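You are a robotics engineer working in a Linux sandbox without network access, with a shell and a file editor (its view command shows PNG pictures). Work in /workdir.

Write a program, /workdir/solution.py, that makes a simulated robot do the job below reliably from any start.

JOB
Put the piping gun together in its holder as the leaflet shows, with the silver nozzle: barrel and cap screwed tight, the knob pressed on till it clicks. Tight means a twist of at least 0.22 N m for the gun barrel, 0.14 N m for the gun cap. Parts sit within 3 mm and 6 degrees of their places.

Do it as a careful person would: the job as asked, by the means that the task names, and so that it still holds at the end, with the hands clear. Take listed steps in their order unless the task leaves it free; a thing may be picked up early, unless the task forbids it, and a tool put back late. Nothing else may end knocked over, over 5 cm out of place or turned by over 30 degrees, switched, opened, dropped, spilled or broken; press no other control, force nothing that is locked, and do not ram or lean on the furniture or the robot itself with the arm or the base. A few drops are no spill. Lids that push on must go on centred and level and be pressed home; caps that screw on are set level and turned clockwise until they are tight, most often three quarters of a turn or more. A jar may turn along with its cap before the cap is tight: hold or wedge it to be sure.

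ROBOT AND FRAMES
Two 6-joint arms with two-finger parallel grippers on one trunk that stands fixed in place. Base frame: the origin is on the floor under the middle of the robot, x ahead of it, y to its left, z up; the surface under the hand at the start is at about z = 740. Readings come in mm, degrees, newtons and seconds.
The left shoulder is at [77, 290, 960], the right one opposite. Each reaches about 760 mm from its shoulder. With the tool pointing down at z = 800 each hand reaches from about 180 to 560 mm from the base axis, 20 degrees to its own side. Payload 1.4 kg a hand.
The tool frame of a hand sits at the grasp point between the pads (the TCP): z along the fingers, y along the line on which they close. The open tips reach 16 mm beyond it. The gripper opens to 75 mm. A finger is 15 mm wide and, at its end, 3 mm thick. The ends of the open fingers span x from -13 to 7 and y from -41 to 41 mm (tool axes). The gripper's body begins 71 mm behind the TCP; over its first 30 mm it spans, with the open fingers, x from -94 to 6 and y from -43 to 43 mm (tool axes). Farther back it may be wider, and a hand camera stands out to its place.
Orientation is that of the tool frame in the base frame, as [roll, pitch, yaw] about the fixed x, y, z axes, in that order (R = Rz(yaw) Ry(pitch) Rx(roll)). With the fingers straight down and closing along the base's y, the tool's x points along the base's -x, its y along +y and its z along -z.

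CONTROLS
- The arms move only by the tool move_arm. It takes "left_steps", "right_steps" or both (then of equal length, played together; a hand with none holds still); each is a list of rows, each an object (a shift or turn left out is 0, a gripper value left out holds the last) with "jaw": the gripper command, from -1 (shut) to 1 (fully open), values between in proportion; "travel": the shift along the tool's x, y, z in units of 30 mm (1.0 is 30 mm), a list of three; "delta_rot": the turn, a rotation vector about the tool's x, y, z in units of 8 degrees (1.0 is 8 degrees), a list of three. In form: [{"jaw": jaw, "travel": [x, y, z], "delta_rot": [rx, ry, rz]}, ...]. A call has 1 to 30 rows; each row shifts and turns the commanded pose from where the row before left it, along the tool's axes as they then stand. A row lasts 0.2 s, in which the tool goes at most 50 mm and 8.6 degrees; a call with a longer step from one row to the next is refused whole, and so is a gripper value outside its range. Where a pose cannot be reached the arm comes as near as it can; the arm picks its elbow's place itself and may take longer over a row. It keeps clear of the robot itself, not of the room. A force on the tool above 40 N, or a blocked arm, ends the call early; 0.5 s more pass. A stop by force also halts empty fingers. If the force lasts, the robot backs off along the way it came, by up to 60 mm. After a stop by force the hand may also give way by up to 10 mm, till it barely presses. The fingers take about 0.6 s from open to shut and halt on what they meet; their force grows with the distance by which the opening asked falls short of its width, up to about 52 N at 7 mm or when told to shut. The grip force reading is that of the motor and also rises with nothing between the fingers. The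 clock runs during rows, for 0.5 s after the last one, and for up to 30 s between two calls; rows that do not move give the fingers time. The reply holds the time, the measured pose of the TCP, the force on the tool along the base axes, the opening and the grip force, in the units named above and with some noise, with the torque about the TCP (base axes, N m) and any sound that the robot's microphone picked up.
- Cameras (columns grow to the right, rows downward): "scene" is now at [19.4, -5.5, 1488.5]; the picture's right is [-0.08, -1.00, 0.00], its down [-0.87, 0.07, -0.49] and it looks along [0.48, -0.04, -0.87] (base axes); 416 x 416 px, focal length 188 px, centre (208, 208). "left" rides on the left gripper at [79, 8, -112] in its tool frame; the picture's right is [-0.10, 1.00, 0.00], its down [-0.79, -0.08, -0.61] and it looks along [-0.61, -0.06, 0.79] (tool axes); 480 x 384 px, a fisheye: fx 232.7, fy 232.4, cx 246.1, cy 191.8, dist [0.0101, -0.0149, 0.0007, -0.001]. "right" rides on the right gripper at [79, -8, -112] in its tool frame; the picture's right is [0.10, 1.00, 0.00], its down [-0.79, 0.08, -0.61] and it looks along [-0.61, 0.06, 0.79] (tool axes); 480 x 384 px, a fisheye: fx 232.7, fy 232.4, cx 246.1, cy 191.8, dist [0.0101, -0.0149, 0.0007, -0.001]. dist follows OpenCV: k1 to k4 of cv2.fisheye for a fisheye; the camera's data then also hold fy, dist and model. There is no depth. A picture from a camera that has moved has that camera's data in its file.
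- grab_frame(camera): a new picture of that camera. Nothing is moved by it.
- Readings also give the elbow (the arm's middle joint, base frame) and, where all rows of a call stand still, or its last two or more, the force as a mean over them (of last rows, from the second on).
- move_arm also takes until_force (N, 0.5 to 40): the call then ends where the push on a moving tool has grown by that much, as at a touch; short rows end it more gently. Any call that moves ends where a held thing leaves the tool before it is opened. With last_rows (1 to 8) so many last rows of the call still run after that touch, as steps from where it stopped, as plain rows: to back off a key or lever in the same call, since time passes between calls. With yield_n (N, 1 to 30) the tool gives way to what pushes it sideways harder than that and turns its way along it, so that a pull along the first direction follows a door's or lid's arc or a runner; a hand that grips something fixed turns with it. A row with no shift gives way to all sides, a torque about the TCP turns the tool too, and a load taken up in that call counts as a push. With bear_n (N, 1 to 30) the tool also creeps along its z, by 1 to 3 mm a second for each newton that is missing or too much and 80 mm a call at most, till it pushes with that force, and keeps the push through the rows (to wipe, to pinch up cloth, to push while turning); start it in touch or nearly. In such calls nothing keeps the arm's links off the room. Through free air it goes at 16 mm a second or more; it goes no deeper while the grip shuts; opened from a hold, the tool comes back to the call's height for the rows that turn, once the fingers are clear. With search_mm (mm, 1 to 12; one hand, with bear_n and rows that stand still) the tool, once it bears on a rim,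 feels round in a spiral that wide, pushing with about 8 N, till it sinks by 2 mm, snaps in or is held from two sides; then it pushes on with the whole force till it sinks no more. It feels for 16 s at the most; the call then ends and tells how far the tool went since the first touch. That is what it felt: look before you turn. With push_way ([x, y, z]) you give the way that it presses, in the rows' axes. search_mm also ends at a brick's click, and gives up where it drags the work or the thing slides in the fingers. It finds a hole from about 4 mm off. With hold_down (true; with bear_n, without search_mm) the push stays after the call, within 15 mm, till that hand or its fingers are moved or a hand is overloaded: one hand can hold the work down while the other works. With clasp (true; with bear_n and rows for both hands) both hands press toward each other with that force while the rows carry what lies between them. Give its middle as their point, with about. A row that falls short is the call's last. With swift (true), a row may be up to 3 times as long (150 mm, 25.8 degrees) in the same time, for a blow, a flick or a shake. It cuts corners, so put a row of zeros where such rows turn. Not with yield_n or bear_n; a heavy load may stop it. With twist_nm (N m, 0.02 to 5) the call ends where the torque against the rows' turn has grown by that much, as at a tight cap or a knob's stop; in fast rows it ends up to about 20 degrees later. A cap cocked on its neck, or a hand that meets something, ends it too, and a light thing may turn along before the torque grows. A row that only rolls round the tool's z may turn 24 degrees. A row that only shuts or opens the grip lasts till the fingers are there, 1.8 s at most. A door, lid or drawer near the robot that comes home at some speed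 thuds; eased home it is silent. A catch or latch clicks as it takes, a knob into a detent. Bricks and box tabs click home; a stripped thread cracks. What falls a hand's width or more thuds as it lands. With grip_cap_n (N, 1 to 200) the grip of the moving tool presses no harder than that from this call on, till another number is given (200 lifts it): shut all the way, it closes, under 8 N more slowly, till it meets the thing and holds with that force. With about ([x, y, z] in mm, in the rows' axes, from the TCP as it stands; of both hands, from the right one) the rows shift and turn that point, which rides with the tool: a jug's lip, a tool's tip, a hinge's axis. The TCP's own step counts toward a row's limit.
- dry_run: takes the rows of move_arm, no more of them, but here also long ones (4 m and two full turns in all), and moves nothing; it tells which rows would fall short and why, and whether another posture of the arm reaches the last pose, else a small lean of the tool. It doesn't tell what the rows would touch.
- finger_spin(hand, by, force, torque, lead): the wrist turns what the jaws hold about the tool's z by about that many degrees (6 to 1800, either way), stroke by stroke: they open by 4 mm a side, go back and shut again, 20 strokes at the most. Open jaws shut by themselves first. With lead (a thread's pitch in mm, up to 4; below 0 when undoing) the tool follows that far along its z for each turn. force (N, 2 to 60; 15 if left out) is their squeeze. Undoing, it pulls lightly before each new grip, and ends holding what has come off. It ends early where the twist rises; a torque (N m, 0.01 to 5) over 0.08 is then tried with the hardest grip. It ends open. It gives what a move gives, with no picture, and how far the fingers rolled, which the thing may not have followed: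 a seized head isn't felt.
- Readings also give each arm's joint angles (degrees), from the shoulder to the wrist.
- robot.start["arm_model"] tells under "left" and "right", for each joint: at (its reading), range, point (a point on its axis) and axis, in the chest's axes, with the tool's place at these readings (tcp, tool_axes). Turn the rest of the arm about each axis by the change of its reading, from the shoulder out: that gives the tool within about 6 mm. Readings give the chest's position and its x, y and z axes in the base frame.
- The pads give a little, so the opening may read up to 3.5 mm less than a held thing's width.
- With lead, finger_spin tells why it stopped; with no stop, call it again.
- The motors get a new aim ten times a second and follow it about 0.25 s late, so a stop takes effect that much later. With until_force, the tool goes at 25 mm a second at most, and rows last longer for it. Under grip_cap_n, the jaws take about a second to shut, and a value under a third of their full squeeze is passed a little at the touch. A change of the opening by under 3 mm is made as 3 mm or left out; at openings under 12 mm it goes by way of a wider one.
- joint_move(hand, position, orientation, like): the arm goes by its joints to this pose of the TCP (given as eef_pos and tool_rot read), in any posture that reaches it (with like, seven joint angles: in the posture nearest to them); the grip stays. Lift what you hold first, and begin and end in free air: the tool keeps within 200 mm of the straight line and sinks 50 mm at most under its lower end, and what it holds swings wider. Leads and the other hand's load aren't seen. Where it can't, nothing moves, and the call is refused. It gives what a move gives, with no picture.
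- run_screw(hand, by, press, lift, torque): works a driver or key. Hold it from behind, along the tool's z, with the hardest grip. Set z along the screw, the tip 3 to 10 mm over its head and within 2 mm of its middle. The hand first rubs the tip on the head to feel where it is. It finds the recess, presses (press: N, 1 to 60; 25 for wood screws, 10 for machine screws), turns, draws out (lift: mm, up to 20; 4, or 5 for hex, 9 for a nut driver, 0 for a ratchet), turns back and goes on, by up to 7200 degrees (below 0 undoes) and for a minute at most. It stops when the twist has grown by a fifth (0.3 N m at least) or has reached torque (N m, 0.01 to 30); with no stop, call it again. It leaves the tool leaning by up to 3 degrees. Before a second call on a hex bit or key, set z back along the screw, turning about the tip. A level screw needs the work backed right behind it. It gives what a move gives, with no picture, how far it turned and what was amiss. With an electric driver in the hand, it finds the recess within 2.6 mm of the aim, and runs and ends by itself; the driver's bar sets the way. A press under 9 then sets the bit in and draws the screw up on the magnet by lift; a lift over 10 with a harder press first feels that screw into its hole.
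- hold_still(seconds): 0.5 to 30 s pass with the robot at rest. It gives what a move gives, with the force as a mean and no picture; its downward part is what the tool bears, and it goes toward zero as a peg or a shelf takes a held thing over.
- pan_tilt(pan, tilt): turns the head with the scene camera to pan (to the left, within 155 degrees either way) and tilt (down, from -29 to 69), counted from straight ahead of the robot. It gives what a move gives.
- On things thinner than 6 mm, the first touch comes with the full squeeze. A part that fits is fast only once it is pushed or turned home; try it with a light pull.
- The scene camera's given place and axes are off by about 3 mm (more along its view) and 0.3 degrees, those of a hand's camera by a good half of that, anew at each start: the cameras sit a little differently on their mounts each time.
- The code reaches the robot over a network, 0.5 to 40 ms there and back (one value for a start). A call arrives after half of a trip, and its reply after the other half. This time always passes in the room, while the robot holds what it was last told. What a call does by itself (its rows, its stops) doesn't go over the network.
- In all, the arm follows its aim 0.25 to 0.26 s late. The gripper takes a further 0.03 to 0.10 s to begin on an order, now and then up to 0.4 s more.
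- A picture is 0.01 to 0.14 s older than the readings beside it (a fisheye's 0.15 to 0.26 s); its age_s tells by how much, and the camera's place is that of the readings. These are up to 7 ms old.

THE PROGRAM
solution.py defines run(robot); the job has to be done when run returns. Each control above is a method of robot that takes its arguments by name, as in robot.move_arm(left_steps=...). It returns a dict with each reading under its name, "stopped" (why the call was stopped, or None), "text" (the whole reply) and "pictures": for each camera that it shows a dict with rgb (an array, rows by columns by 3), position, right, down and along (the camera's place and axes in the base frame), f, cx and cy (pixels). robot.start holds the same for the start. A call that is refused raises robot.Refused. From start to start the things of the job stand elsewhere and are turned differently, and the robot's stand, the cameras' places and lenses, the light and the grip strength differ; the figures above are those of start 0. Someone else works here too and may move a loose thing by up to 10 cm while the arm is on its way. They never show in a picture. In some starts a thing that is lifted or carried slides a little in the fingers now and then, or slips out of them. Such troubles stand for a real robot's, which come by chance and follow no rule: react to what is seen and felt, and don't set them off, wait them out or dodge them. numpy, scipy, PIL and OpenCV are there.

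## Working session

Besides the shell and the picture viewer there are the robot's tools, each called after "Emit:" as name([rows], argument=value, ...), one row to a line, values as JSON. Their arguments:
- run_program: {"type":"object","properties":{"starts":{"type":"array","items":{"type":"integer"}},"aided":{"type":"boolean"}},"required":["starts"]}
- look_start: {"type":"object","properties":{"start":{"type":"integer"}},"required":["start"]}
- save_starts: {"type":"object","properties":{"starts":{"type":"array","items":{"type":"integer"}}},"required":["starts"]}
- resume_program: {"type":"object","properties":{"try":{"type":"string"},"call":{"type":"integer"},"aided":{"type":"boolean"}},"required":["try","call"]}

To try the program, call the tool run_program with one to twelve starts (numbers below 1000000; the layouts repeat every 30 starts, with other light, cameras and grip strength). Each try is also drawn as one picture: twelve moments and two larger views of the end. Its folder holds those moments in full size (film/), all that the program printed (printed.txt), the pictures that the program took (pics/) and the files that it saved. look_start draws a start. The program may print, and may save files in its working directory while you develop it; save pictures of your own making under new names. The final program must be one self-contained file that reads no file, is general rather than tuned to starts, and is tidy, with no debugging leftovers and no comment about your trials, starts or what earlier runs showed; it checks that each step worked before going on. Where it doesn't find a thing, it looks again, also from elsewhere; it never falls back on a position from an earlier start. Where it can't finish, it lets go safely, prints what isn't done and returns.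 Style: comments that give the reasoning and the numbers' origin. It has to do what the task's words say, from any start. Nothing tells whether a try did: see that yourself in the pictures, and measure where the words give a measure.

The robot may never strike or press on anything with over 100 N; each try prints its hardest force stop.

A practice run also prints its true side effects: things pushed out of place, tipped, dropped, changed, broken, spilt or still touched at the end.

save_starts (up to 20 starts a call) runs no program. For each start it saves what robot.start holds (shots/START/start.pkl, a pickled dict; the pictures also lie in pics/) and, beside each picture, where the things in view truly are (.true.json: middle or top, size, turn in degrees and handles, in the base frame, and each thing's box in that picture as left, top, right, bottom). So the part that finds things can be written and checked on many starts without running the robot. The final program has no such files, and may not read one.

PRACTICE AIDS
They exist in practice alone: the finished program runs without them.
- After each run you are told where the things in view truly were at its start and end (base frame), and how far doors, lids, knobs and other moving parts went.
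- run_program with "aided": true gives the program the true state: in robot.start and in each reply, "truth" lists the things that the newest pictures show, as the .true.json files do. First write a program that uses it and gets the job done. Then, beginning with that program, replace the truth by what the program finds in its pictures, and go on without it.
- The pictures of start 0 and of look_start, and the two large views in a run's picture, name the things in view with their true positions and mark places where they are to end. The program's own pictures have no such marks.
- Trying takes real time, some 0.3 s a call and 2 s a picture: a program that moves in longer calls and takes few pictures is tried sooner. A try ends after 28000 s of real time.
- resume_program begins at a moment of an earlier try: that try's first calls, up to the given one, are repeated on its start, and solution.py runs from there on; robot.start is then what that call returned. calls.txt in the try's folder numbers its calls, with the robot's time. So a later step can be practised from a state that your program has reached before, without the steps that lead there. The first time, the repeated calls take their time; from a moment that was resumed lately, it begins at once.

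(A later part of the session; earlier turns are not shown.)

```bash
cd /workdir && cat src/80_job.py src/90_run.py
```

```text
# ---------------------------------------------------------------- the parts

@dataclass
class Part:
    """Heights are those of its lower end over the table, from the sizes of what lies below it."""
    width: float         # between the pads
    holds: tuple         # z on the part at which it may be pinched, the best first
    clear: float         # height at which it clears the gun so far
    entry: float         # height at which its close fit begins
    rest: float          # height at which it is let go
    seat: float          # height when it is home
    proof: float = .33   # share of its edges that shows it to be there; less for white on white
    twist: float = 0     # N m to tighten it to: over twice what is asked, for the reading is rough


# In the leaflet's order. The nozzle is let go where the fingers meet the collar, its tip in the hole.
PARTS = {
    "collar": Part(49, (19.5,), 58, 58, 50, 50),
    "nozzle": Part(39, (32,), 72, 56, 52.5, 21.5, proof=.25),
    "barrel": Part(40, (62, 76, 45), 72, 72, 64, 55, proof=.24, twist=.5),
    "plunger": Part(12, (116,), 145, 145, 57.5, 57.5, proof=.22),
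    "cap": Part(52, (12.5,), 193, 178, 142, 133, twist=.36),
    "sleeve": Part(23, (13,), 193, 193, 151, 151),
    "knob": Part(34, (15,), 193, 193, 184, 183.5),
}
# Parts that are open at one end: a radius inside that mouth, one on its rim, and whether it faces up.
MOUTHS = {"collar": (18, 24.5, True), "cap": (17, 23.5, False), "knob": (2, 9, False)}
SQUEEZE = 35                                     # N, for carrying
THREAD_LEAD = 3                                  # mm a turn, on both threads
PARKED = np.array([-50., 0, 100, 70, 90, 0])     # out to the side, clear of the head's view
# Leans of the fingers against a part's axis. At 20 degrees the arm reaches farther than with the
# fingers straight down, and the hand's camera still sees the holder; a lying part needs more.
PITCHES = (20, 30, 10, 0, -15, -30, -45, -55, -65, 40, 50, 60, 70, 80, 90)


@dataclass
class Grip:
    arm: Arm
    tool: np.ndarray
    width: float         # to which the fingers open for it


def pinch(hold, pitch):
    """The tool's pose in a part's frame."""
    return shift(0, 0, hold) @ turn(1, -pitch) @ DOWN @ shift(-PINCH)


def spins(name):
    """Turns about its axis that leave a part looking the same."""
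    return turn(2, np.arange(0, 360, 60 if name == "collar" else 10))


def opening(name, gap=11):
    return min(75, PARTS[name].width + 2 * gap)


def world_doubt(pose, about, *deviations):
    """A covariance given in the base's axes about a point, in the thing's own frame."""
    A = adjoint(inverse(pose) @ shift(about))
    return A @ spread(*deviations) @ A.T


def grid(reach, step, first=X, second=Y):
    d = np.arange(-reach, reach + step / 2, step)
    return shift((d[:, None, None] * first + d[:, None] * second).reshape(-1, 3))


# ---------------------------------------------------------------- looking about

class Scout:
    """Moves the arms about the bench and keeps its picture of the bench up to date."""

    def __init__(self, robot):
        self.robot = robot
        self.arms = [Arm(robot, name) for name in SIDE]
        self.bench = Bench()
        self.places = self.bench.places
        self.done = []               # the parts that are home and fast
        self.eyes = []               # the places from which the hands have looked
        self.rng = np.random.default_rng(0)

    def home(self, z):
        return self.places["holder"] @ shift(0, 0, z)

    def off_axis(self, pose):
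        return norm((pose - self.places["holder"])[:2, 3])

    # ---- moving

    def travel(self, arm, tool, width=None):
        """Takes an arm round all obstacles to a pose; the other one makes way first."""
        for other in self.arms:
            if other is not arm:
                self.park(other)
        self.move(arm, arm.model.angles(tool), width)

    def move(self, arm, goal, width=None):
        if joint_room(goal) < 0:
            raise Trouble("the pose is out of the arm's reach")
        arm.anchor()
        arm.glide(self.bench.route(arm, goal, max(arm.width, width or 0)), width=width)

    def park(self, arm):
        if np.abs(arm.q - PARKED).max() > 3:
            self.move(arm, PARKED)

    # ---- the head's camera

    def overview(self, pan=0, tilt=56):
        self.robot.pan_tilt(pan=pan, tilt=tilt)
        return Colours(Picture(self.robot.grab_frame(camera="scene")["pictures"]["scene"]),
                       norm((map_cells() - (420, 0)) / (220, 330)) < 1)      # in front of the robot

    def first_survey(self):
        for arm in self.arms:                # nothing is known yet, but the way out is level and high
            arm.anchor()
            arm.glide([PARKED])
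        for pan, tilt in ((0, 56), (15, 48), (-15, 64)):
            view = self.overview(pan, tilt)
            self.bench.map_table(*view.table_top())
            view.keep_to(self.bench.open_cells)
            found = view.candidates("holder")
            if found and found[0][0] > .6:
                break
        else:
            raise Trouble("the holder is not in sight")
        holder = view.picture.fit("holder", found[0][1], spread(3, 3, .1, .01, .01, 6), {},
                                  reaches=(1.5,) * 3).pose
        self.places["holder"] = holder = shift(*holder[:2, 3], TABLE) @ turn(2, heading(holder[:3, 0]))
        for arm in self.arms:
            arm.model.allow_for(holder, spread(4, 4, 1, .2, .2, 1))
        self.sort_out(view)

    def survey(self):
        for arm in self.arms:
            self.park(arm)
        return self.sort_out(self.overview())

    def leave_out_gun(self, view):
        view.keep_to(self.bench.open_cells)
        for name in ("holder", *self.done):
            view.seen &= ~view.outline(name, self.places[name], 3)

    def sort_out(self, view):
        """Notes where the loose parts and all other things are; gives each part's likely poses."""
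        self.leave_out_gun(view)
        found = view.assign([name for name in PARTS if name not in self.done], self.places["holder"])
        self.places.update({name: options[0][1] for name, options in found.items()})
        covered = view.table_top()[1] & self.bench.open_cells
        for name, pose in self.places.items():
            covered &= ~Picture.lookup(view.outline(name, pose, 9), view.cell_pixels)
        self.bench.map_clutter(ndimage.binary_opening(covered, iterations=2))
        return found

    # ---- the hands' cameras

    def viewpoints(self, arm, target, spot, count, tilt=0, pitches=(-5, 45)):
        """Tool poses with the target near a spot (mean, scatter) of the tool's frame."""
        azimuth = heading(target - SHOULDER * [1, arm.side, 1])
        yaw, pitch, roll = self.rng.uniform((-80, pitches[0], -tilt), (80, pitches[1], tilt), (count, 3)).T
        return (shift(target) @ turn(2, azimuth + yaw) @ turn(0, roll) @ turn(1, -pitch) @ DOWN
                @ shift(-np.add(spot[0], self.rng.uniform(-1, 1, (count, 3)) * spot[1])))

    def look_at(self, target, distance, name, pitches=(-15, 45), facing=Z):
        """Takes the nearer hand to where nothing but the named part blocks its view of a point."""
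        options = []
        for arm in self.arms:
            tools = self.viewpoints(arm, target, ((15, 0, distance), (5, 5, 15)), 90, pitches=pitches)
            eyes = carry(tools, arm.model.mount[:3, 3])
            gap = np.min([d for n, d in self.bench.distances(np.linspace(eyes, target, 12)[:-2]).items()
                          if n not in (name, "table")], (0, 1))
            cost = (self.bench.costs(arm, tools, 0, 75, least=20) + 4 * ramp(gap, 35, 0)
                    + angle_between(eyes - target, facing) / 30
                    + sum(3 * ramp(norm(eyes - eye), 110, 40) for eye in self.eyes[-2:])    # a new side
                    + norm(target - SHOULDER * [1, arm.side, 1]) / 100)
            options.append((-cost.min(), arm, tools[cost.argmin()]))
        merit, arm, tool = best(options)
        if merit == -np.inf:
            raise Trouble(f"no hand can get a look at the {name}")
        self.travel(arm, tool, 75)
        self.eyes.append(carry(tool, arm.model.mount[:3, 3]))
        return arm

    def check_on_holder(self, arm, picture, search=False):
        """Corrects the arm's calibration, and with it the picture's pose, by the holder in it."""
        holder, start = self.places["holder"], None
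        others = {**self.places, arm.holds: arm.load} if arm.holds else self.places
        if search:
            a = np.arange(-13, 13.1)
            sweep = (turn(0, a)[:, None] @ turn(1, a)).reshape(-1, 4, 4)
            start = best(picture.best_of("holder", picture.pose @ turn(2, roll) @ sweep
                                         @ inverse(picture.pose) @ holder, others)
                         for roll in (-6, -3, 0, 3, 6))[1]
        A = adjoint(inverse(holder) @ picture.pose)
        fit = picture.fit("holder", holder, 4 * A @ arm.model.camera_doubt(arm.q) @ A.T, others, start,
                          (6, 4, 3, 2, 2, 1.5) if search else (4, 3, 2, 1.5))
        if fit.score < .38:
            return False
        A = adjoint(inverse(fit.pose) @ picture.pose)
        arm.model.learn(arm.q, holder @ inverse(fit.pose) @ picture.pose, A.T @ fit.information @ A)
        picture.pose = arm.model.camera(arm.q)[0]
        return True

    def calibrate(self, arm):
        """Looks at the holder from six sides, each the one that the arm is least sure of."""
        target, good = carry(self.places["holder"], 35 * Z), 0
        for _ in range(14):
            spot = ((5, 0, 150), (10, 10, 20)) if good == 0 else ((15, 0, 135), (30, 55, 45))
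            tools = self.viewpoints(arm, target, spot, 80, tilt=20 * (good > 0))
            cost = self.bench.costs(arm, tools, 0, 75, least=45 if good < 2 else 25)
            postures = arm.model.angles(tools)
            for k in np.flatnonzero(cost < np.inf) if good else ():
                cost[k] = .3 * cost[k] - np.log(np.linalg.det(arm.model.camera_doubt(postures[k])))
            if cost.min() == np.inf:
                continue
            self.travel(arm, tools[cost.argmin()], 75)
            good += self.check_on_holder(arm, arm.look(), search=True)
            if good == 6:
                return
        raise Trouble(f"the {arm.name} hand's camera does not make out the holder")

    def fit_at_rest(self, picture, name, guess, reach, turns=(0,)):
        """Fits a resting part, which may be off the guess by reach and by these turns."""
        middle = shift(middle_of(name, guess))
        start = best(picture.best_of(name, grid(reach, 2) @ middle @ turn(2, a) @ inverse(middle) @ guess,
                                     self.places) for a in turns)[1]
        doubt = world_doubt(start, middle_of(name, start), 5, 5, 1.5, .6, .6, 8)
        return picture.fit(name, start, doubt, self.places, reaches=(4, 3, 2, 2, 1.5))

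    def recognise(self, picture, name, target):
        """The pose of a loose part near a point, if its edges, its colour and its surroundings agree."""
        view = Colours(picture, self.bench.open_cells)
        self.leave_out_gun(view)
        by_colour = [pose for _, pose in ranked(way for ways in view.patches(name, 10) for way in ways)
                     if norm(middle_of(name, pose) - target) < 80]
        spot = shift(*(middle_of(name, by_colour[0]) if by_colour else target)[:2], 0)
        by_edges = ranked(picture.best_of(name, grid(24, 2) @ spot @ way, self.places)
                          for way in resting_poses(name, 15))
        guesses = ([pose for pose in by_colour if is_lying(pose)][:4] + [pose for _, pose in by_edges[:3]]
                   + [pose for pose in by_colour if not is_lying(pose)][:4])
        options, tint = [], view.tint(name)
        for guess in guesses:
            turns = (-5, 0, 5) if is_lying(guess) else range(0, 60, 6) if name == "collar" else (0,)
            fit = self.fit_at_rest(picture, name, guess, 8, turns)
            overlap = view.match(name, fit.pose, tint, reach=1)[0]
            merit = fit.score + .5 * overlap
            if name in MOUTHS and not is_lying(guess):           # the outline hardly tells the ends apart
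                inner, outer, mouth_up = MOUTHS[name]
                upright = fit.pose[2, 2] > 0
                hollow = picture.hollow(fit.pose, inner, outer, length_of(name) * upright)
                merit -= .4 * abs(hollow - (upright == mouth_up))
            options.append((merit, fit, overlap))
        _, fit, overlap = best(options)
        if fit.score < .3 or overlap < .4 or view.table_around(name, fit.pose) < .3:
            return None
        if name != "barrel":
            return fit.pose
        (merit, pose), (other, _) = ranked(
            (end.score + picture.last_line(end.pose, self.places) / 2, end.pose)
            for end in (fit, self.fit_at_rest(picture, name, fit.pose @ END_FOR_END, 2)))
        return pose if merit - other > .06 else None

    def inspect(self, name):
        """Measures from close by where a loose part is and which way up; tells whether it is there.

        If it does not rest as the parts are laid out, views from two sides have to agree.
        """
        seen = False
        for look in range(4):
            guess = self.places[name]
            target = middle_of(name, guess)
            mouth = guess[:3, 2] * (seen and name == "nozzle" and is_lying(guess))
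            arm = self.look_at(target, 85 + .6 * length_of(name), name, facing=Z + mouth)
            pose = self.recognise(arm.look(), name, target)
            if pose is None:
                if look and not seen:
                    break
                continue
            self.places[name] = pose
            if as_laid_out(name, pose) or seen and (
                    norm(middle_of(name, pose) - target) < 8 and angle_between(pose[:3, 2], guess[:3, 2]) < 15):
                return True
            seen = True
        return False

    def search(self, name):
        """Likely poses of a part: by the head's camera, then by the hands' over each patch of the table."""
        last = self.places.get(name)
        for score, pose in self.survey().get(name, [])[:2]:
            yield pose
        if last is not None and self.off_axis(last) > 40:
            yield shift(0, 0, min(0, TABLE + 20 - last[2, 3])) @ last
        for offset in ((90, 0), (60, -190), (60, 190), (-130, -190), (-130, 190), (-130, 0)):
            try:
                arm = self.look_at(self.home(0)[:3, 3] + (*offset, 0), 190, name, pitches=(-10, 20))
            except Trouble:
                continue
            view = Colours(arm.look(), self.bench.open_cells)
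            self.leave_out_gun(view)
            loose = [other for other in PARTS if other not in self.done]
            for score, pose in view.assign(loose, self.places["holder"]).get(name, [])[:1]:
                yield pose
< truncated lines 305-378 >
...s, enumerate(PARTS[name].holds)):
            tools = spun @ spins(name) @ pinch(hold, pitch)
            tools = tools[(tools[:, 2, 2] < -.6) & (np.abs(tools[:, 2, 1]) < .55)]
            options = [(-np.inf, None)]
            for gap, penalty in ((11, 0), (5, 2.5)) if len(tools) else ():     # the narrow one in a tight spot
                # Where the tips would touch the table, they take the part a little higher.
                width = opening(name, gap)
                tips = [(x, y, 16) for x in (-2, 7) for y in (-width / 2 - 3, width / 2 + 3)]
                lift = np.maximum(0, TABLE + 2 - carry(tools, tips)[..., 2].min(1))
                raised = shift(np.outer(lift, Z)) @ tools
                cost = self.bench.costs(arm, raised, 45, width, (name, "table"))
                cost += np.where(lift < 5, 3 * np.abs(tools[:, 2, 1]) + lift / 3, np.inf)
                options.append((-cost.min() - penalty - rank, Grip(arm, raised[cost.argmin()], width)))
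            merit, found = best(options)
            if merit > -np.inf:
                yield -merit + abs(pitch - 20) / 35, found

    def approaches(self, arm, name, held):
        """Tool poses that hold the part at rest on the gun, and what it costs to get there."""
        part = PARTS[name]
        tools = self.home(part.rest) @ spins(name) @ inverse(held)
        return tools, self.bench.costs(arm, tools, part.clear + 20 - part.rest, opening(name, 7),
                                       ("holder", name, *self.done))

    def direct_grip(self, name, pose):
        """The grip that best takes a part from this pose to the gun, or None."""
        merit, found = best([(-np.inf, None)] + [
            (-cost - self.approaches(grip.arm, name, inverse(grip.tool) @ pose)[1].min(), grip)
            for cost, grip in self.grips(name, pose, PITCHES)])
        return found

    def parking(self, arm, name, held, for_good=False):
        """A pose on the table to which this grip takes the part, and from which another takes it home."""
        options = []
        for spot in self.bench.free_spots(name, (330, 150 * arm.side)):
            for way in resting_poses(name, 30):
                if way[2, 2] > -.7 and (is_lying(way) or name != "nozzle"):
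                    poses = shift(*spot, 0) @ way @ spins(name)
                    poses = poses[(poses @ inverse(held))[:, 2, 2] < -.6]
                    if len(poses):
                        cost = self.bench.costs(arm, poses @ inverse(held), 45, opening(name), (name, "table"))
                        cost += 6 * np.abs((poses @ inverse(held))[:, 2, 1]) + is_lying(way)
                        options.append((-cost.min(), poses[cost.argmin()]))
        poses = [pose for merit, pose in ranked(options)[:12] if merit > -np.inf]
        return next((pose for pose in poses if for_good or self.direct_grip(name, pose)), None)

    def turning_grip(self, name):
        """A grip with which a part can at least be put down in a better way."""
        pose = self.places[name]
        options = ranked((-cost, grip) for cost, grip in self.grips(name, pose, range(-165, 181, 15)))
        for _, grip in options[:12]:
            if self.parking(grip.arm, name, inverse(grip.tool) @ pose) is not None:
                return grip
        raise Trouble(f"the {name} lies where no grip takes it")

    # ---- picking and placing

    def pick(self, name):
        part = PARTS[name]
        grip = self.direct_grip(name, self.places[name]) or self.turning_grip(name)
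        arm, tool = grip.arm, grip.tool
        hold = Z * carry(inverse(self.places[name]) @ tool, PINCH)
        self.travel(arm, shift(0, 0, 45) @ tool, grip.width)
        # It may be moved while the hand is on its way, so it is measured again at the last moment.
        for height in (18, 0):
            before = self.places[name]
            fit = self.fit_at_rest(arm.look(), name, before, 6)
            if fit.score < part.proof:
                raise Trouble(f"the {name} is no longer there")
            self.places[name] = fit.pose
            tool = shift(carry(fit.pose, hold) - carry(before, hold)) @ tool
            if height:
                arm.slide(shift(0, 0, height) @ tool)
        arm.push(arm.miss(tool, PINCH) * (.8, .8, 1) + Z, rows=4)
        arm.settle(tool, within=1, height=1.2)
        arm.close(SQUEEZE)
        if abs(arm.width - part.width) > 5:
            raise Trouble(f"the fingers have not got the {name}")
        held = inverse(arm.tool) @ self.places.pop(name)
        arm.holds = name
        arm.taken = arm.held = shift(-Y * carry(held, hold)[1]) @ held     # the fingers centre it
        arm.rise(45)
        self.measure_load(arm, arm.look())
        return arm

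    def let_go(self, arm):
        name = arm.holds
        arm.open(opening(name, 7))
        self.places[name], arm.holds = arm.load, None
        arm.rise(45)

    def put_down(self, arm, for_good=False):
        name = arm.holds
        pose = self.parking(arm, name, arm.held, for_good)
        if pose is None:
            raise Trouble(f"there is no place to put the {name} down")
        self.travel(arm, shift(0, 0, 45) @ pose @ inverse(arm.held))
        self.measure_load(arm, arm.look())
        arm.slide(shift(0, 0, 10) @ pose @ inverse(arm.held))
        arm.sink(pose @ inverse(arm.held), PINCH, np.inf, 2)
        self.let_go(arm)

    def tool_for(self, arm, z):
        """The tool's pose that has the held part on the gun's axis, with the least turn."""
        spin = heading((inverse(self.home(z)) @ arm.load)[:3, 0])
        if arm.holds == "collar":
            spin -= wrap(spin, 60)
        return self.home(z) @ turn(2, spin) @ inverse(arm.held)

    def take_aim(self, arm, z):
        """One picture gives both the holder and the held part, so the arm's own errors drop out."""
        arm.slide(self.tool_for(arm, z))
        picture = arm.look()
        self.check_on_holder(arm, picture)
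        self.measure_load(arm, picture)

    def put_on(self, arm):
        name, part = arm.holds, PARTS[arm.holds]
        tools, cost = self.approaches(arm, name, arm.held)
        if cost.min() == np.inf:
            self.put_down(arm)
            raise Trouble(f"the {name} has to be taken anew")
        self.travel(arm, shift(0, 0, part.clear + 20 - part.rest) @ tools[cost.argmin()])
        self.take_aim(arm, part.clear + 14)
        # If it lands on a rim, it is tried again a little aside: the chamfers catch about 1.5 mm.
        for aside in ((0, 0), (0, 0), (1.4, 0), (-1.4, 0), (0, 1.4), (0, -1.4)):
            self.take_aim(arm, part.entry + 8)
            tool, foot = shift(*aside, 0) @ self.tool_for(arm, part.rest), arm.held[:3, 3]
            gap = arm.sink(tool, foot, part.entry - part.rest - 3, 3.5)
            for radius in (2.5, 5):
                if gap > 3.5:
                    arm.rub(radius)
                    arm.relax()
                    gap = arm.sink(tool, foot, part.entry - part.rest - 3, 3.5)
            if gap <= 3.5 or name == "nozzle" and gap < 9:
                self.let_go(arm)
                return
            arm.relax()
            arm.rise(max(0, part.entry + 8 - part.rest - gap))
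        arm.rise(part.clear + 12 - part.entry)
        self.put_down(arm)
        raise Trouble(f"the {name} does not go in")

    # ---- fastening

    def plan_stroke(self, name):
        """The arm, and its poses 7.5 degrees apart, for the longest easy turn of a part on the gun."""
        options, hold = [], {"barrel": 76, "cap": 11.5, "knob": 15}[name]
        for arm in self.arms:
            azimuth = heading(self.places["holder"][:3, 3] - SHOULDER * [1, arm.side, 1])
            for pitch in (15, 25, 35, 45):
                tools = (shift(self.home(PARTS[name].seat)[:3, 3])
                         @ turn(2, azimuth - np.arange(-90, 91, 7.5)) @ pinch(hold, pitch))
                cost = self.bench.costs(arm, tools, 8, opening(name), (name, *self.done))
                above = self.bench.costs(arm, tools, 40, opening(name), (name, *self.done))
                labels, count = ndimage.label(cost < 4)
                for run in (labels == k + 1 for k in range(count)):
                    if above[run].min() < np.inf:
                        merit = run.sum() - pitch / 6 - above[run].min() + (np.abs(arm.q - PARKED).max() > 3)
                        options.append((merit, arm, tools[run], above[run].argmin()))
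        if not options:
            raise Trouble(f"no hand reaches the {name} on the gun")
        return best(options)[1:]

    def twist(self, arm):
        """N m against a clockwise turn: the lesser of what the motors and what their lag tell.

        Turning freely they show 0.07 N m and 0.7 degrees; a degree more takes 0.155 N m or over.
        """
        lever = (arm.tool - self.places["holder"])[:3, 3] / 1000
        felt = (arm.reading("wrist_torque") + np.cross(lever, arm.reading("contact_force")))[2]
        lag = wrap(heading(arm.tool[:3, 1]) - heading(arm.model.tool(arm.aim)[:3, 1]))
        return min(felt - .07, .155 * (lag - .7))

    def swing_round(self, start, first, last):
        """Poses from one clockwise angle about the gun's axis to another, a row apart."""
        axis = shift(self.places["holder"][:3, 3])
        angles = np.linspace(first, last, int(abs(last - first) / 7.6) + 2)[1:]
        return axis @ turn(2, -angles) @ inverse(axis) @ start

    def stroke(self, arm, name, start, sweep, step, squeeze, limit):
        """Grips and turns a part until the sweep ends or the twist passes the limit, and lets go."""
        arm.settle(start, within=1.5, height=2.5, tries=3)
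        arm.close(squeeze)
        if abs(arm.width - PARTS[name].width) > 5:
            raise Trouble(f"the fingers have not got the {name}")
        angle = twist = 0
        while angle < sweep and twist < limit:
            # The hand follows the thread down and bears on it with 2 N, so that it takes.
            drop, ahead = arm.miss(start, PINCH)[2] + TRAIL, min(sweep, angle + step)
            arm.follow(shift(0, 0, -drop) @ self.swing_round(start, angle, ahead), arm.give(-2 * Z, PINCH))
            angle, twist = ahead, self.twist(arm)
        arm.open(opening(name, 8))
        return angle, twist

    def screw(self, arm, name, tools, middle):
        """Runs it down with a grip so light that the pads slip at the stop, then tightens it slowly."""
        part, sweep = PARTS[name], 7.5 * (len(tools) - 1)
        angle, left, snug = 7.5 * middle, 1.5 * 360 * (part.rest - part.seat) / THREAD_LEAD, False
        while left > 0:
            arm.follow(self.swing_round(tools[0], angle, 0))
            if snug:
                angle, twist = self.stroke(arm, name, tools[0], min(sweep, 50), 2, 45, part.twist)
            else:
                angle, twist = self.stroke(arm, name, tools[0], sweep, 15, 18, .12)
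            if snug and twist >= part.twist:
                arm.follow(self.swing_round(tools[0], angle, 7.5 * middle))
                return
            left, snug = left - angle, twist >= .12
        raise Trouble(f"the {name}'s thread does not take")

    def press(self, arm, tool):
        """Pushes the knob down the rod, 2 N harder each time, until it is heard to click."""
        arm.settle(tool, within=1, height=1.5)
        arm.close(200)
        start = arm.q
        for force in range(4, 31, 2):
            arm.play([start + arm.give(-force * Z, PINCH)] * 2)
            if any(sound in arm.reply.get("heard", "") for sound in ("snap", "click")):
                arm.open(opening("knob", 8))
                return
        raise Trouble("the knob does not click")

    def fasten(self, name):
        arm, tools, middle = self.plan_stroke(name)
        self.travel(arm, shift(0, 0, 40) @ tools[middle], opening(name))
        self.check_on_holder(arm, arm.look())
        arm.slide(tools[middle])
        if name == "knob":
            self.press(arm, tools[middle])
        else:
            self.screw(arm, name, tools, middle)
        arm.rise(40)
        return arm

    # ---- the steps in their order

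    def recover(self, name):
        """After a trouble: notes a lost load, opens empty fingers and takes the hands up."""
        for arm in self.arms:
            if np.abs(arm.q - PARKED).max() > 3:
                arm.mishaps.append(arm.q)
                if arm.holds:
                    arm.play([arm.q] * 3)
                    if abs(arm.width - PARTS[name].width) > 5:
                        self.places[name], arm.holds = arm.load, None
                if not arm.holds:
                    arm.open(opening(name))
                on_gun = arm.holds and self.off_axis(arm.load) < 15
                arm.rise(max(10, TABLE + PARTS[name].clear + 20 - arm.load[2, 3]) if on_gun else 45)

    def add(self, name):
        part = PARTS[name]
        loose = part.seat + 2.5 if name == "nozzle" else part.rest + 4
        arm = next((arm for arm in self.arms if arm.holds), None)
        if arm or name not in self.places or self.off_axis(self.places[name]) > 40 or not self.confirm(name, loose):
            if not arm:
                self.find(name)
                arm = self.pick(name)
            self.put_on(arm)
            if not self.confirm(name, loose, arm):
                raise Trouble(f"the {name} does not sit on the gun")
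        if part.twist or name == "knob":
            if not self.confirm(name, part.seat + 2.5, self.fasten(name)):
                raise Trouble(f"the {name} is not home")
        self.places[name] = self.home(part.seat)
        self.done.append(name)

    def assemble(self):
        self.first_survey()
        for arm in self.arms:
            self.calibrate(arm)
        for name in PARTS:
            for attempt in range(10):
                try:
                    if attempt:
                        self.recover(name)
                    self.add(name)
                    print(f"The {name} is in place.")
                    break
                except (Trouble, self.robot.Refused) as trouble:
                    print(f"Trouble: {trouble}.")
            else:
                raise Trouble(f"the {name} could not be fitted")

    def withdraw(self):
        for arm in self.arms:
            try:
                if arm.holds:
                    self.put_down(arm, for_good=True)
            except (Trouble, self.robot.Refused):        # then straight down, on whatever is there
                arm.sink(shift(0, 0, TABLE - arm.load[2, 3]) @ arm.tool, PINCH, np.inf, 2)
                self.let_go(arm)
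        for arm in self.arms:
            self.park(arm)


def run(robot):
    job = Job(robot)
    for step in (job.assemble, job.withdraw):
        try:
            step()
        except (Trouble, robot.Refused) as trouble:
            print(f"Stopped: {trouble}.")
    left = [name for name in PARTS if name not in job.done]
    print(f"Not done: {', '.join(left)}." if left else "The piping gun is put together.")
```

```bash
cd /workdir && sed -n 300,384p src/80_job.py; cat dev/hooks.py; cat exp/drop.py; cat dev/ed.py
```

```text
            view = Colours(arm.look(), self.bench.open_cells)
            self.leave_out_gun(view)
            loose = [other for other in PARTS if other not in self.done]
            for score, pose in view.assign(loose, self.places["holder"]).get(name, [])[:1]:
                yield pose

    def find(self, name):
        for pose in self.search(name):
            self.places[name] = pose
            if self.inspect(name):
                return
        raise Trouble(f"the {name} is nowhere to be seen")

    def measure_load(self, arm, picture):
        """Updates the held part's pose in the hand.

        Its weight, or a push from below, slides it up or down and swings it about the pads. Seen from
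        the side a part's distance is vague, so other shifts are tried only where these do not fit.
        """
        name, tool = arm.holds, picture.pose @ inverse(arm.model.lens())
        pads, A = tool @ shift(PINCH), adjoint(inverse(arm.taken) @ shift(PINCH))
        up = unit(tool[2, :3] * (1, 0, 1))
        slide = A @ np.r_[3 * up, 0, 0, 0]
        for shifts, swings, doubt in (
                (shift(np.outer(np.arange(-9, 9.1, 1.5), up)), range(-9, 10, 3), (1, 1.5, 1, 1.5, 2.5, 1.5)),
                (grid(12, 2, X, Z), range(-32, 33, 4), (3, 1.5, 3, 2, 5, 2))):
            options = [picture.best_of(name, pads @ shifts @ turn(1, a) @ shift(-PINCH) @ arm.taken, {})
                       for a in swings]
            start = best((merit - abs(a) / 200, pose) for a, (merit, pose) in zip(swings, options))[1]
            fit = picture.fit(name, start, A @ spread(*doubt) @ A.T + np.outer(slide, slide), {})
            if fit.score > .42:
                break
        if fit.score < .3:
            raise Trouble(f"the {name} is not in the fingers as it should be")
        arm.held = inverse(tool) @ fit.pose

    def measure_on_gun(self, arm, name):
        """Looks for a part on the gun's axis; notes its pose and tells whether it is there."""
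        picture, part = arm.look(), PARTS[name]
        self.check_on_holder(arm, picture)
        heights = np.arange(part.seat - 3, (part.rest if part.twist else part.seat) + 10)
        start = picture.best_of(name, self.home(0) @ shift(np.outer(heights, Z)), self.places)[1]
        fit = picture.fit(name, start, world_doubt(start, middle_of(name, start), .7, .7, 1.5, 1.5, 1.5, 3),
                          self.places, reaches=(3, 2, 2, 1.5))
        there = fit.score > part.proof and (name != "nozzle" or picture.steel_in(self.places["collar"]))
        if there:
            self.places[name] = fit.pose
        return there

    def sits(self, name, highest):
        """Whether the part, as last measured, stands on the gun's axis no higher than that."""
        pose = self.places[name]
        return (self.off_axis(pose) < 2.5 and angle_between(pose[:3, 2], Z) < 4
                and pose[2, 3] - TABLE < highest)

    def confirm(self, name, highest, arm=None):
        """Whether pictures show it sitting so: from where the arm is, else from two other places."""
        for k in range(arm is None, 3):
            if k:
                top = PARTS[name].seat + length_of(name)
                arm = self.look_at(carry(self.home(top), -10 * Z), 80, name,
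                                   pitches=(-15, 10) if name == "nozzle" else (0, 30))
            if self.measure_on_gun(arm, name) and self.sits(name, highest):
                return True
        return False


# ---------------------------------------------------------------- the job

class Job(Scout):

    # ---- choosing grips

    def grips(self, name, pose, pitches):
        """(Cost, grip) of the best way to pinch a resting part, for each arm, lean and hold."""
        spun = pose
        if is_lying(pose) and name != "collar":
            spun = pose @ turn(2, heading(pose[2, :2]))      # so that one of the spins closes level
        for arm, pitch, (rank, hold) in product(self.arms, pitches, enumerate(PARTS[name].holds)):
            tools = spun @ spins(name) @ pinch(hold, pitch)
            tools = tools[(tools[:, 2, 2] < -.6) & (np.abs(tools[:, 2, 1]) < .55)]
            options = [(-np.inf, None)]
            for gap, penalty in ((11, 0), (5, 2.5)) if len(tools) else ():     # the narrow one in a tight spot
                # Where the tips would touch the table, they take the part a little higher.
                width = opening(name, gap)


# ======== dev hooks
import pickle,time,os,zlib
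np.set_printoptions(precision=2,suppress=True,linewidth=220)
LOG=[];PICS={};CUR={'n':0,'t':0,'arm':None,'truth':None}
TRUE=dict(collar='gun collar',nozzle='round nozzle',barrel='gun barrel',plunger='gun plunger',cap='gun cap',sleeve='dose sleeve',knob='gun knob')
import builtins
def say(*a):
    with open('dbg.txt','a') as f:builtins.print('[%d %.0f]'%(CUR['n'],CUR['t']),*[('%.2f'%x if isinstance(x,float) else x) for x in a],file=f)
def print(*a):
    say('PRINT',*a)
    if 'in place' not in str(a[0]):builtins.print(CUR['n'],*a)
class Spy:
    def __init__(s,r): s._r=r;s.start=r.start;s.Refused=r.Refused
    def __getattr__(s,k):
        f=getattr(s._r,k)
        def g(**kw):
            r=f(**kw);CUR['n']+=1;CUR['t']=r.get('t',CUR['t'])
            if k=='grab_frame':CUR['truth']=r.get('truth');CUR['pic']=r['pictures'][kw['camera']];PICS[CUR['n']]=dict(CUR['pic'],truth=CUR['truth'],camera=kw['camera'])
            x={a:b for a,b in r.items() if not a.startswith(('left_','right_','chest','head','right joints','left joints')) and a not in('t','text','pictures','truth','stopped','taken')}
            if k=='dry_run':pass
            elif x or r.get('stopped'):say('!!',k,r.get('stopped'),x)
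            elif k=='move_arm' and not r['text'].startswith('t:'):say('!! text',r['text'].split('\nt:')[0][:300])
            return r
        return g
def truth_of(name):
    t=CUR['truth'];t=t['things'] if isinstance(t,dict) and 'things' in t else t
    for x in t or ():
        if x['name']==TRUE.get(name):return '%s yaw %s tilt %s'%(x['centre'],x['yaw'],x['tilt'])
    return ''
_fit=Picture.fit
def fit(s,name,guess,doubt,others,*a,**k):
    f=_fit(s,name,guess,doubt,others,*a,**k)
    if s.dist is not None:
        d=amounts(inverse(guess)@f.pose)
        if not CUR.get('quiet'):say('  fit',name,f.score,'d',d,'mid',middle_of(name,f.pose).round(1),'tilt %.1f'%angle_between(f.pose[:3,2],Z),truth_of(name))
        LOG.append(dict(kind='fit',n=CUR['n'],name=name,guess=guess,doubt=doubt,others=dict(others),pose=f.pose,score=f.score,cam=s.pose,usable=zlib.compress(s.usable.tobytes())))
    return f
Picture.fit=fit
_play=Arm.play
def play(s,aims,width=None,**k):
    try:_play(s,aims,width,**k)
    finally:
        T=s.load if s.holds else s.tool@shift(PINCH);H=CUR.get('job') and CUR['job'].places.get('holder')
        LOG.append(dict(kind='move',n=CUR['n'],t=CUR['t'],arm=s.name,q=s.q,aim=s.aim,tool=s.tool,holds=s.holds,held=s.held,F=s.reading('contact_force'),M=s.reading('wrist_torque'),w=s.width))
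        if H is not None and H is not False and s.holds and norm((inverse(H)@T)[:2,3])<15:
            L=inverse(H)@T;e=s.lead(s.held[:3,3])
            say('   .',s.holds,L[:3,3].round(1),'tilt',np.degrees(L[:2,2]).round(1),'spin %.1f'%heading(L[:3,0]),'lead',e.round(1),'F',s.reading('contact_force'),'Mz',s.reading('wrist_torque')[2],'w',s.width,s.reading('grip_force'))
Arm.play=play
def traced(cls,names):
    for n in names:
        if hasattr(cls,n):
            def mk(f,n):
                def g(s,*a,**k):
                    say('>',n,*[x.name if isinstance(x,Arm) else x for x in a if isinstance(x,(str,Arm,int,float))])
                    if n=='add':snap()
                    try:
                        r=f(s,*a,**k)
                        if isinstance(r,(bool,np.bool_)):say('<',n,r)
                        if n=='stroke':say('<',n,*r)
                        return r
                    except Trouble as e:say('<',n,'TROUBLE',e);raise
                return g
            setattr(cls,n,mk(getattr(cls,n),n))
traced(Job,'first_survey survey calibrate inspect find pick put_on put_down let_go fasten stroke press confirm recover add turning_grip'.split());traced(Arm,['rub'])
_match=Colours.match
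def match(s,name,pose,tint,reach=12):
    r=_match(s,name,pose,tint,reach)
    return r
Colours.match=match
_rec=Job.recognise
def rec(s,pic,name,target):
    LOG.append(dict(kind='rec',n=CUR['n'],name=name,target=target,places=dict(s.places),done=list(s.done),cam=pic.pose,usable=zlib.compress(pic.usable.tobytes())))
    CUR['quiet']=True
    try:r=_rec(s,pic,name,target)
    finally:CUR['quiet']=False
    say('  recognise',name,*(['None'] if r is None else [middle_of(name,r).round(1),'tilt %.0f head %.0f'%(angle_between(r[:3,2],Z),heading(r[:3,2]))]),'truth',truth_of(name));return r
Job.recognise=rec
_ta=Colours.table_around
def ta(s,name,pose):
    r=_ta(s,name,pose);say('  around',r,'overlap',s.match(name,pose,s.tint(name),reach=1)[0]);return r
Colours.table_around=ta
_tw=Job.twist
def tw(s,arm):
    t=_tw(s,arm);say('   twist',t,'Mz',arm.reading('wrist_torque')[2],'yaw %.1f'%heading(arm.tool[:3,1]),'lag %.1f'%wrap(heading(arm.tool[:3,1])-heading(arm.model.tool(arm.aim)[:3,1])),carry(inverse(s.places['holder'])@arm.tool,PINCH).round(1),arm.reading('contact_force'),arm.width,arm.reading('grip_force'));return t
Job.twist=tw
_sink=Arm.sink
def sink(s,tool,point,creep,force):
    g=_sink(s,tool,point,creep,force);m=-s.miss(tool,point);c=s.model.camera(s.q)[0][:3,3]-carry(s.tool,point);c=unit(c*[1,1,0])
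    say('  sink',s.holds,s.name,'gap',g,'away %.2f side %.2f'%(-m@c,m@np.cross(Z,c)),'pitch %.0f'%angle_between(s.tool[:3,2],-Z),'Fz',s.reading('contact_force')[2]);return g
Arm.sink=sink
_ml=Job.measure_load
def ml(s,arm,pic):
    h=arm.held;_ml(s,arm,pic);d=amounts(shift(-PINCH)@arm.held@inverse(h)@shift(PINCH));say('  load',arm.holds,'moved',d.round(1),'SLID' if norm(d[:3])>2.5 or norm(d[3:])>3 else '')
Job.measure_load=ml
def snap(tag=''):
    j=CUR['job'];say('SNAP',tag)
    pickle.dump(dict(job={k:v for k,v in j.__dict__.items() if k not in('robot','arms','bench','places')},bench=j.bench.__dict__,arms=[{**{k:v for k,v in a.__dict__.items() if k not in('robot','model','reply')},'reply':{k:v for k,v in a.reply.items() if k!='pictures'},'model':a.model.__dict__} for a in j.arms]),open('snap%d.pkl'%CUR['n'],'wb'))
def restore(robot,run,n):
    d=pickle.load(open('/workdir/runs/%s/snap%d.pkl'%(run,n),'rb'));j=Job.__new__(Job);j.eyes=[];j.__dict__.update(d['job']);j.robot=robot;j.bench=Bench();j.bench.__dict__.update(d['bench']);j.places=j.bench.places;j.arms=[]
    for x in d['arms']:
        a=Arm.__new__(Arm);a.mishaps=[];a.__dict__.update(x);a.robot=robot;a.model=Calibration.__new__(Calibration);a.model.__dict__.update(x['model']);j.arms.append(a)
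    CUR['job']=j;CUR['n']=n;return j
_init=Job.__init__
def init(s,r):_init(s,r);CUR['job']=s
Job.__init__=init
_run=run
def run(robot):
    t0=time.process_time()
    try:_run(Spy(robot))
    finally:
        say('cpu',time.process_time()-t0);j=CUR['job']
        pickle.dump(dict(log=LOG,pics=PICS,bench=j.bench.__dict__,models=[a.model.__dict__ for a in j.arms]),open('log.pkl','wb'))

# ======== experiment: drop each part once
_put_on=Job.put_on
DROPPED=set()
def put_on_drop(s,arm):
    name=arm.holds
    if name in DROPPED:return _put_on(s,arm)
    DROPPED.add(name);rng=np.random.default_rng(int(abs(arm.q).sum()*1000))
    part=PARTS[name];tools,cost=s.approaches(arm,name,arm.held)
    if cost.min()<np.inf and rng.random()<.7:
        goal=arm.model.angles(shift(0,0,part.clear+20-part.rest)@tools[cost.argmin()])
        way=s.bench.route(arm,goal,arm.width);f=rng.uniform(.15,.7)
        arm.glide([arm.q+f*(way[0]-arm.q)])
    say('DROP',name,arm.load[:3,3].round(),'tilt',angle_between(arm.load[:3,2],Z))
    arm.play([arm.aim]*4,opening(name,6),grip_cap_n=200)
    raise Trouble('test drop of the '+name)
Job.put_on=put_on_drop


def run(robot):
    job = Job(robot)
    for step in (job.assemble, job.withdraw):
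        try:
            step()
        except (Trouble, robot.Refused) as trouble:
            print(f"Stopped: {trouble}.")
    left = [name for name in PARTS if name not in job.done]
    print(f"Not done: {', '.join(left)}." if left else "The piping gun is put together.")
def sub(f,a,b,c=1):
    f='/workdir/'+(f if '/' in f else [x for x in __import__('glob').glob('src/%s*'%f,root_dir='/workdir')][0])
    s=open(f).read();assert s.count(a)>=1,(f,a);open(f,'w').write(s.replace(a,b) if c==0 else s.replace(a,b,c))
def between(f,a,b,new):
    f='/workdir/'+(f if '/' in f else [x for x in __import__('glob').glob('src/%s*'%f,root_dir='/workdir')][0])
    s=open(f).read();i=s.index(a);j=s.index(b,i) if b else len(s);open(f,'w').write(s[:i]+new+s[j:])
```

```bash
cd /workdir && cat dev/t_feas.py dev/offjob.py dev/t_why2.py; cat pr.sh ev.sh; ls runs | tail -30
```

```text
from offjob import *
from plot import grid as G
ims=[]
for k,(b,T) in sorted(alljobs().items()):
    j=quick(b);out=[]
    im=np.dstack([b['tall']*200,b['open_cells']*80,(b['clutter'][0][0]==0)*200]).astype('u1')
    for n,p in j.places.items():cv2.circle(im,tuple(((middle_of(n,p)[:2]-MAP_ORIGIN)/4).astype(int)[::-1].tolist()),3,(255,255,255),-1)
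    im=np.ascontiguousarray(im[::-1,::-1][20:-30,30:-80]);cv2.putText(im,str(k),(4,14),0,.5,(255,255,255));ims.append(im)
    for n in PARTS:
        if n not in j.places:out.append(n+' MISSING');continue
        t=T.get(TRUE[n]);e=norm((middle_of(n,j.places[n])-t['centre'])[:2]) if t else 0
        if e>14 or (j.places[n][2,2]>.9)==(n=='barrel'):out.append('ERR %s %.0f %.1f'%(n,e,j.places[n][2,2]))
        for w in [j.places[n]]+([j.places[n]@END_FOR_END] if n=='barrel' else []):
            j.places[n]=w;g=j.direct_grip(n,w)
            if g:out.append('%s%s%d'%(n[:1],g.arm.name[0].upper(),angle_between(g.tool[:3,2],-w[:3,2]))+('n' if g.width<opening(n) else ''))
            else:
                try:j.turning_grip(n);out.append(n[:3]+'-TURN')
                except Trouble:out.append(n[:3]+'-NONE%s'%w[:2,3].round())
        if n in('barrel','cap','knob'):
            try:j.plan_stroke(n)
            except Trouble:out.append('(NOSTROKE)')
        j.places[n]=j.home(PARTS[n].seat);j.done.append(n)
    print(k,' '.join(out),flush=True)
G(ims,6)
import sys;sys.path.insert(0,'/workdir/dev');sys.path.insert(0,'/workdir')
import solution as S
from solution import *
from scenes import truth,scenes
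S.say=lambda *a:None
class Fake:
    def __init__(s,d):s.d=d
    def pan_tilt(s,**k):pass
    def grab_frame(s,camera):return {'pictures':{'scene':s.d}}
def job_for(d):
    j=restore(Fake(d),'021_start0',34);j.bench=Bench();j.places=j.bench.places;j.done=[]
    for a in j.arms:a.q=PARKED.copy();a.anchor=lambda:None;a.glide=lambda *a,**k:None;a.model.state[:]=0
    j.first_survey();return j
def alljobs():
    try:return pickle.load(open('/tmp/jobs.pkl','rb'))
    except Exception:pass
    out={}
    for k,d,T in scenes():
        j=job_for(d);out[k%30]=(dict(j.bench.__dict__),T)
    pickle.dump(out,open('/tmp/jobs.pkl','wb'));return out
def quick(b):
    j=restore(None,'021_start0',34);j.bench.__dict__.update(b);j.bench.places=j.places=dict(b['places']);j.done=[]
    for a in j.arms:a.q=PARKED.copy();a.model.state[:]=0
    return j
from builtins import print
from why import *
from collections import Counter
def limits(j,name,pitches=PITCHES):
    pose=j.places[name];print(name,middle_of(name,pose),pose[:3,2].round(2).tolist());rows=[]
    for arm,pitch,hold in product(j.arms,pitches,PARTS[name].holds):
        spun=pose@turn(2,heading(pose[2,:2])) if is_lying(pose) and name!='collar' else pose
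        tools=spun@spins(name)@pinch(hold,pitch);tools=tools[(tools[:,2,2]<-.6)&(np.abs(tools[:,2,1])<.55)]
        for T in tools:
            q=np.array([arm.model.angles(shift(0,0,z)@T) for z in(0,22,45)]);jr=joint_room(q).min()
            room=j.bench.room(arm,np.nan_to_num(q),opening(name,5),(name,'table')).min()
            rows.append((min(jr-3,room-2),jr,room,arm,pitch,q[0]))
    for m,jr,room,arm,pitch,q in ranked(rows)[:4]:
        print(arm.name,'pitch',pitch,'joint room %.0f room %.0f'%(jr,room),q);why(j,arm,q,opening(name,5),3)
if __name__=='__main__':
    r,n=sys.argv[1].split(':');j,arm,m=at(r,int(n));limits(j,sys.argv[2])
#!/bin/bash
# pr.sh RUNPREFIX [from] [to]: compact print
d=$(ls -d /workdir/runs/$1* | head -1)
awk -v a=${2:-0} -v b=${3:-99999} '/^\[[0-9]+ /{n=substr($1,2)+0} n>=a&&n<=b' $(ls $d/dbg.txt $d/printed.txt 2>/dev/null | head -1) | sed 's/  */ /g; s/\[ /[/g; s/ \]/]/g' | cut -c1-${W:-170}
#!/bin/bash
# ev.sh RUNPREFIX pattern before: context of events
for d in /workdir/runs/$1*; do grep -B${3:-3} "$2" $d/dbg.txt | grep -v '< add\|PRINT\|SNAP' | sed 's/  */ /g; s/\[ /[/g; s/ \]/]/g; s/ d \[[^]]*\]//' | cut -c1-${W:-150} | sed "s/^/${d##*start} /"; done
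024_start51
024_start52
024_start53
024_start54
024_start55
024_start56
024_start57
024_start58
024_start59
025_start1
025_start10
025_start11
025_start13
025_start14
025_start3
025_start4
025_start5
025_start6
025_start7
025_start8
025_start9
026_start0
027_start60
027_start61
027_start62
027_start63
027_start64
027_start65
027_start66
027_start67
```

View /workdir/v/a.png

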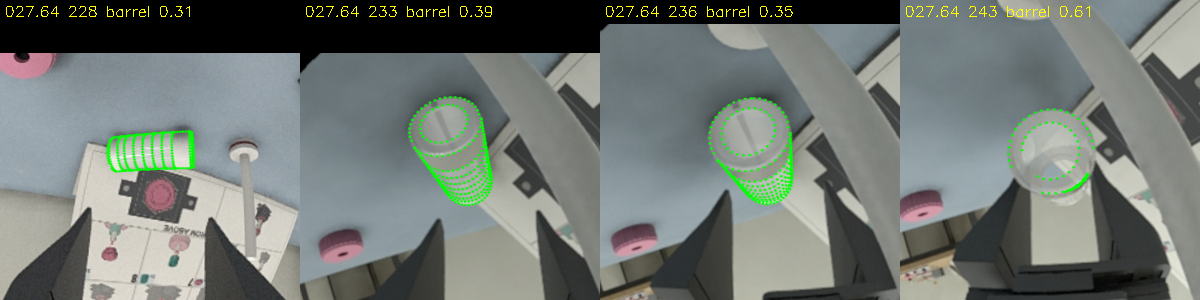

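```bash
cd /workdir && W=200 ./pr.sh 027_start64 200 262 | head -80
```

```text
[202 306] around 1.00 overlap 0.98
[202 306] recognise barrel [399.1 -81.9 760.5] tilt 90 head -151 truth [399.0, -90.0, 760.0] yaw -151.0 tilt 90
[202 306] < inspect True
[202 306] > pick barrel
[207 323] fit barrel 0.33 d [0.02 -0.31 -0.64 -0.18 0.06 -0.] mid [397.6 -81.5 760.4] tilt 90.0 [399.0, -90.0, 760.0] yaw -151.0 tilt 90
[210 325] fit barrel 0.41 d [0.4 0.2 0.14 0.14 -0.26 -0.] mid [397.6 -81.7 760.3] tilt 89.9 [399.0, -90.0, 760.0] yaw -151.0 tilt 90
[215 332] fit barrel 0.55 d [0.08 1.07 -0.09 0.07 -0.09 -0.04] mid [395.8 -78.3 798.1] tilt 89.9 [397.0, -87.0, 798.0] yaw -59.0 tilt 90
[215 332] load barrel moved [0.3 0.9 -0.4 -0. -0. 0.1] 
[215 332] > put_on left
[216 335] DROP barrel [477. -46. 869.] tilt 68.53
[217 336] < put_on TROUBLE test drop of the barrel
[217 336] < add TROUBLE test drop of the barrel
[217 336] PRINT Trouble: test drop of the barrel.
[217 336] > recover barrel
[221 341] > add barrel
[221 341] SNAP 
[221 341] > find barrel
[221 341] > survey
[225 350] > inspect barrel
[228 358] around 0.99 overlap 0.84
[228 358] recognise barrel [629.1 -44.7 758.6] tilt 90 head -53 truth [631.0, -54.0, 760.0] yaw -143.0 tilt 90
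[228 358] < inspect True
[228 358] > pick barrel
[228 358] > turning_grip barrel
[233 380] fit barrel 0.39 d [-0.19 0.78 -0.08 0.17 -0.05 0.] mid [629.4 -42.4 759.1] tilt 90.2 [631.0, -54.0, 760.0] yaw -143.0 tilt 90
[236 382] fit barrel 0.35 d [0.1 0.24 -0.39 0.23 -0.04 0.] mid [629.3 -42.1 759.1] tilt 90.2 [631.0, -54.0, 760.0] yaw -143.0 tilt 90
[243 390] fit barrel 0.61 d [0.37 0.02 0.93 -1.6 3.04 -0.] mid [627.1 -37.5 786.9] tilt 99.0 [625.0, -51.0, 794.0] yaw -160.0 tilt 91
[243 390] load barrel moved [3.4 1.7 4.4 -1.6 8.7 -1.4] SLID
[243 390] > put_on left
[243 390] > put_down left
[243 390] < put_down TROUBLE there is no place to put the barrel down
[243 390] < put_on TROUBLE there is no place to put the barrel down
[243 390] < add TROUBLE there is no place to put the barrel down
[243 390] PRINT Trouble: there is no place to put the barrel down.
[243 390] > recover barrel
[245 392] > add barrel
[245 392] SNAP 
[245 392] > put_on left
[245 392] > put_down left
[245 392] < put_down TROUBLE there is no place to put the barrel down
[245 392] < put_on TROUBLE there is no place to put the barrel down
[245 392] < add TROUBLE there is no place to put the barrel down
[245 392] PRINT Trouble: there is no place to put the barrel down.
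[245 392] > recover barrel
[247 395] > add barrel
[247 395] SNAP 
[247 395] > put_on left
[247 395] > put_down left
[247 395] < put_down TROUBLE there is no place to put the barrel down
[247 395] < put_on TROUBLE there is no place to put the barrel down
[247 395] < add TROUBLE there is no place to put the barrel down
[247 395] PRINT Trouble: there is no place to put the barrel down.
[247 395] > recover barrel
[249 398] > add barrel
[249 398] SNAP 
[249 398] > put_on left
[249 398] > put_down left
[249 398] < put_down TROUBLE there is no place to put the barrel down
[249 398] < put_on TROUBLE there is no place to put the barrel down
[249 398] < add TROUBLE there is no place to put the barrel down
[249 398] PRINT Trouble: there is no place to put the barrel down.
[249 398] > recover barrel
[251 400] > add barrel
[251 400] SNAP 
[251 400] > put_on left
[251 400] > put_down left
[251 400] < put_down TROUBLE there is no place to put the barrel down
[251 400] < put_on TROUBLE there is no place to put the barrel down
[251 400] < add TROUBLE there is no place to put the barrel down
[251 400] PRINT Trouble: there is no place to put the barrel down.
[251 400] > recover barrel
[253 402] > add barrel
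[253 402] SNAP 
[253 402] > put_on left
[253 402] > put_down left
[253 402] < put_down TROUBLE there is no place to put the barrel down
[253 402] < put_on TROUBLE there is no place to put the barrel down
[253 402] < add TROUBLE there is no place to put the barrel down
[253 402] PRINT Trouble: there is no place to put the barrel down.
[253 402] > recover barrel
```

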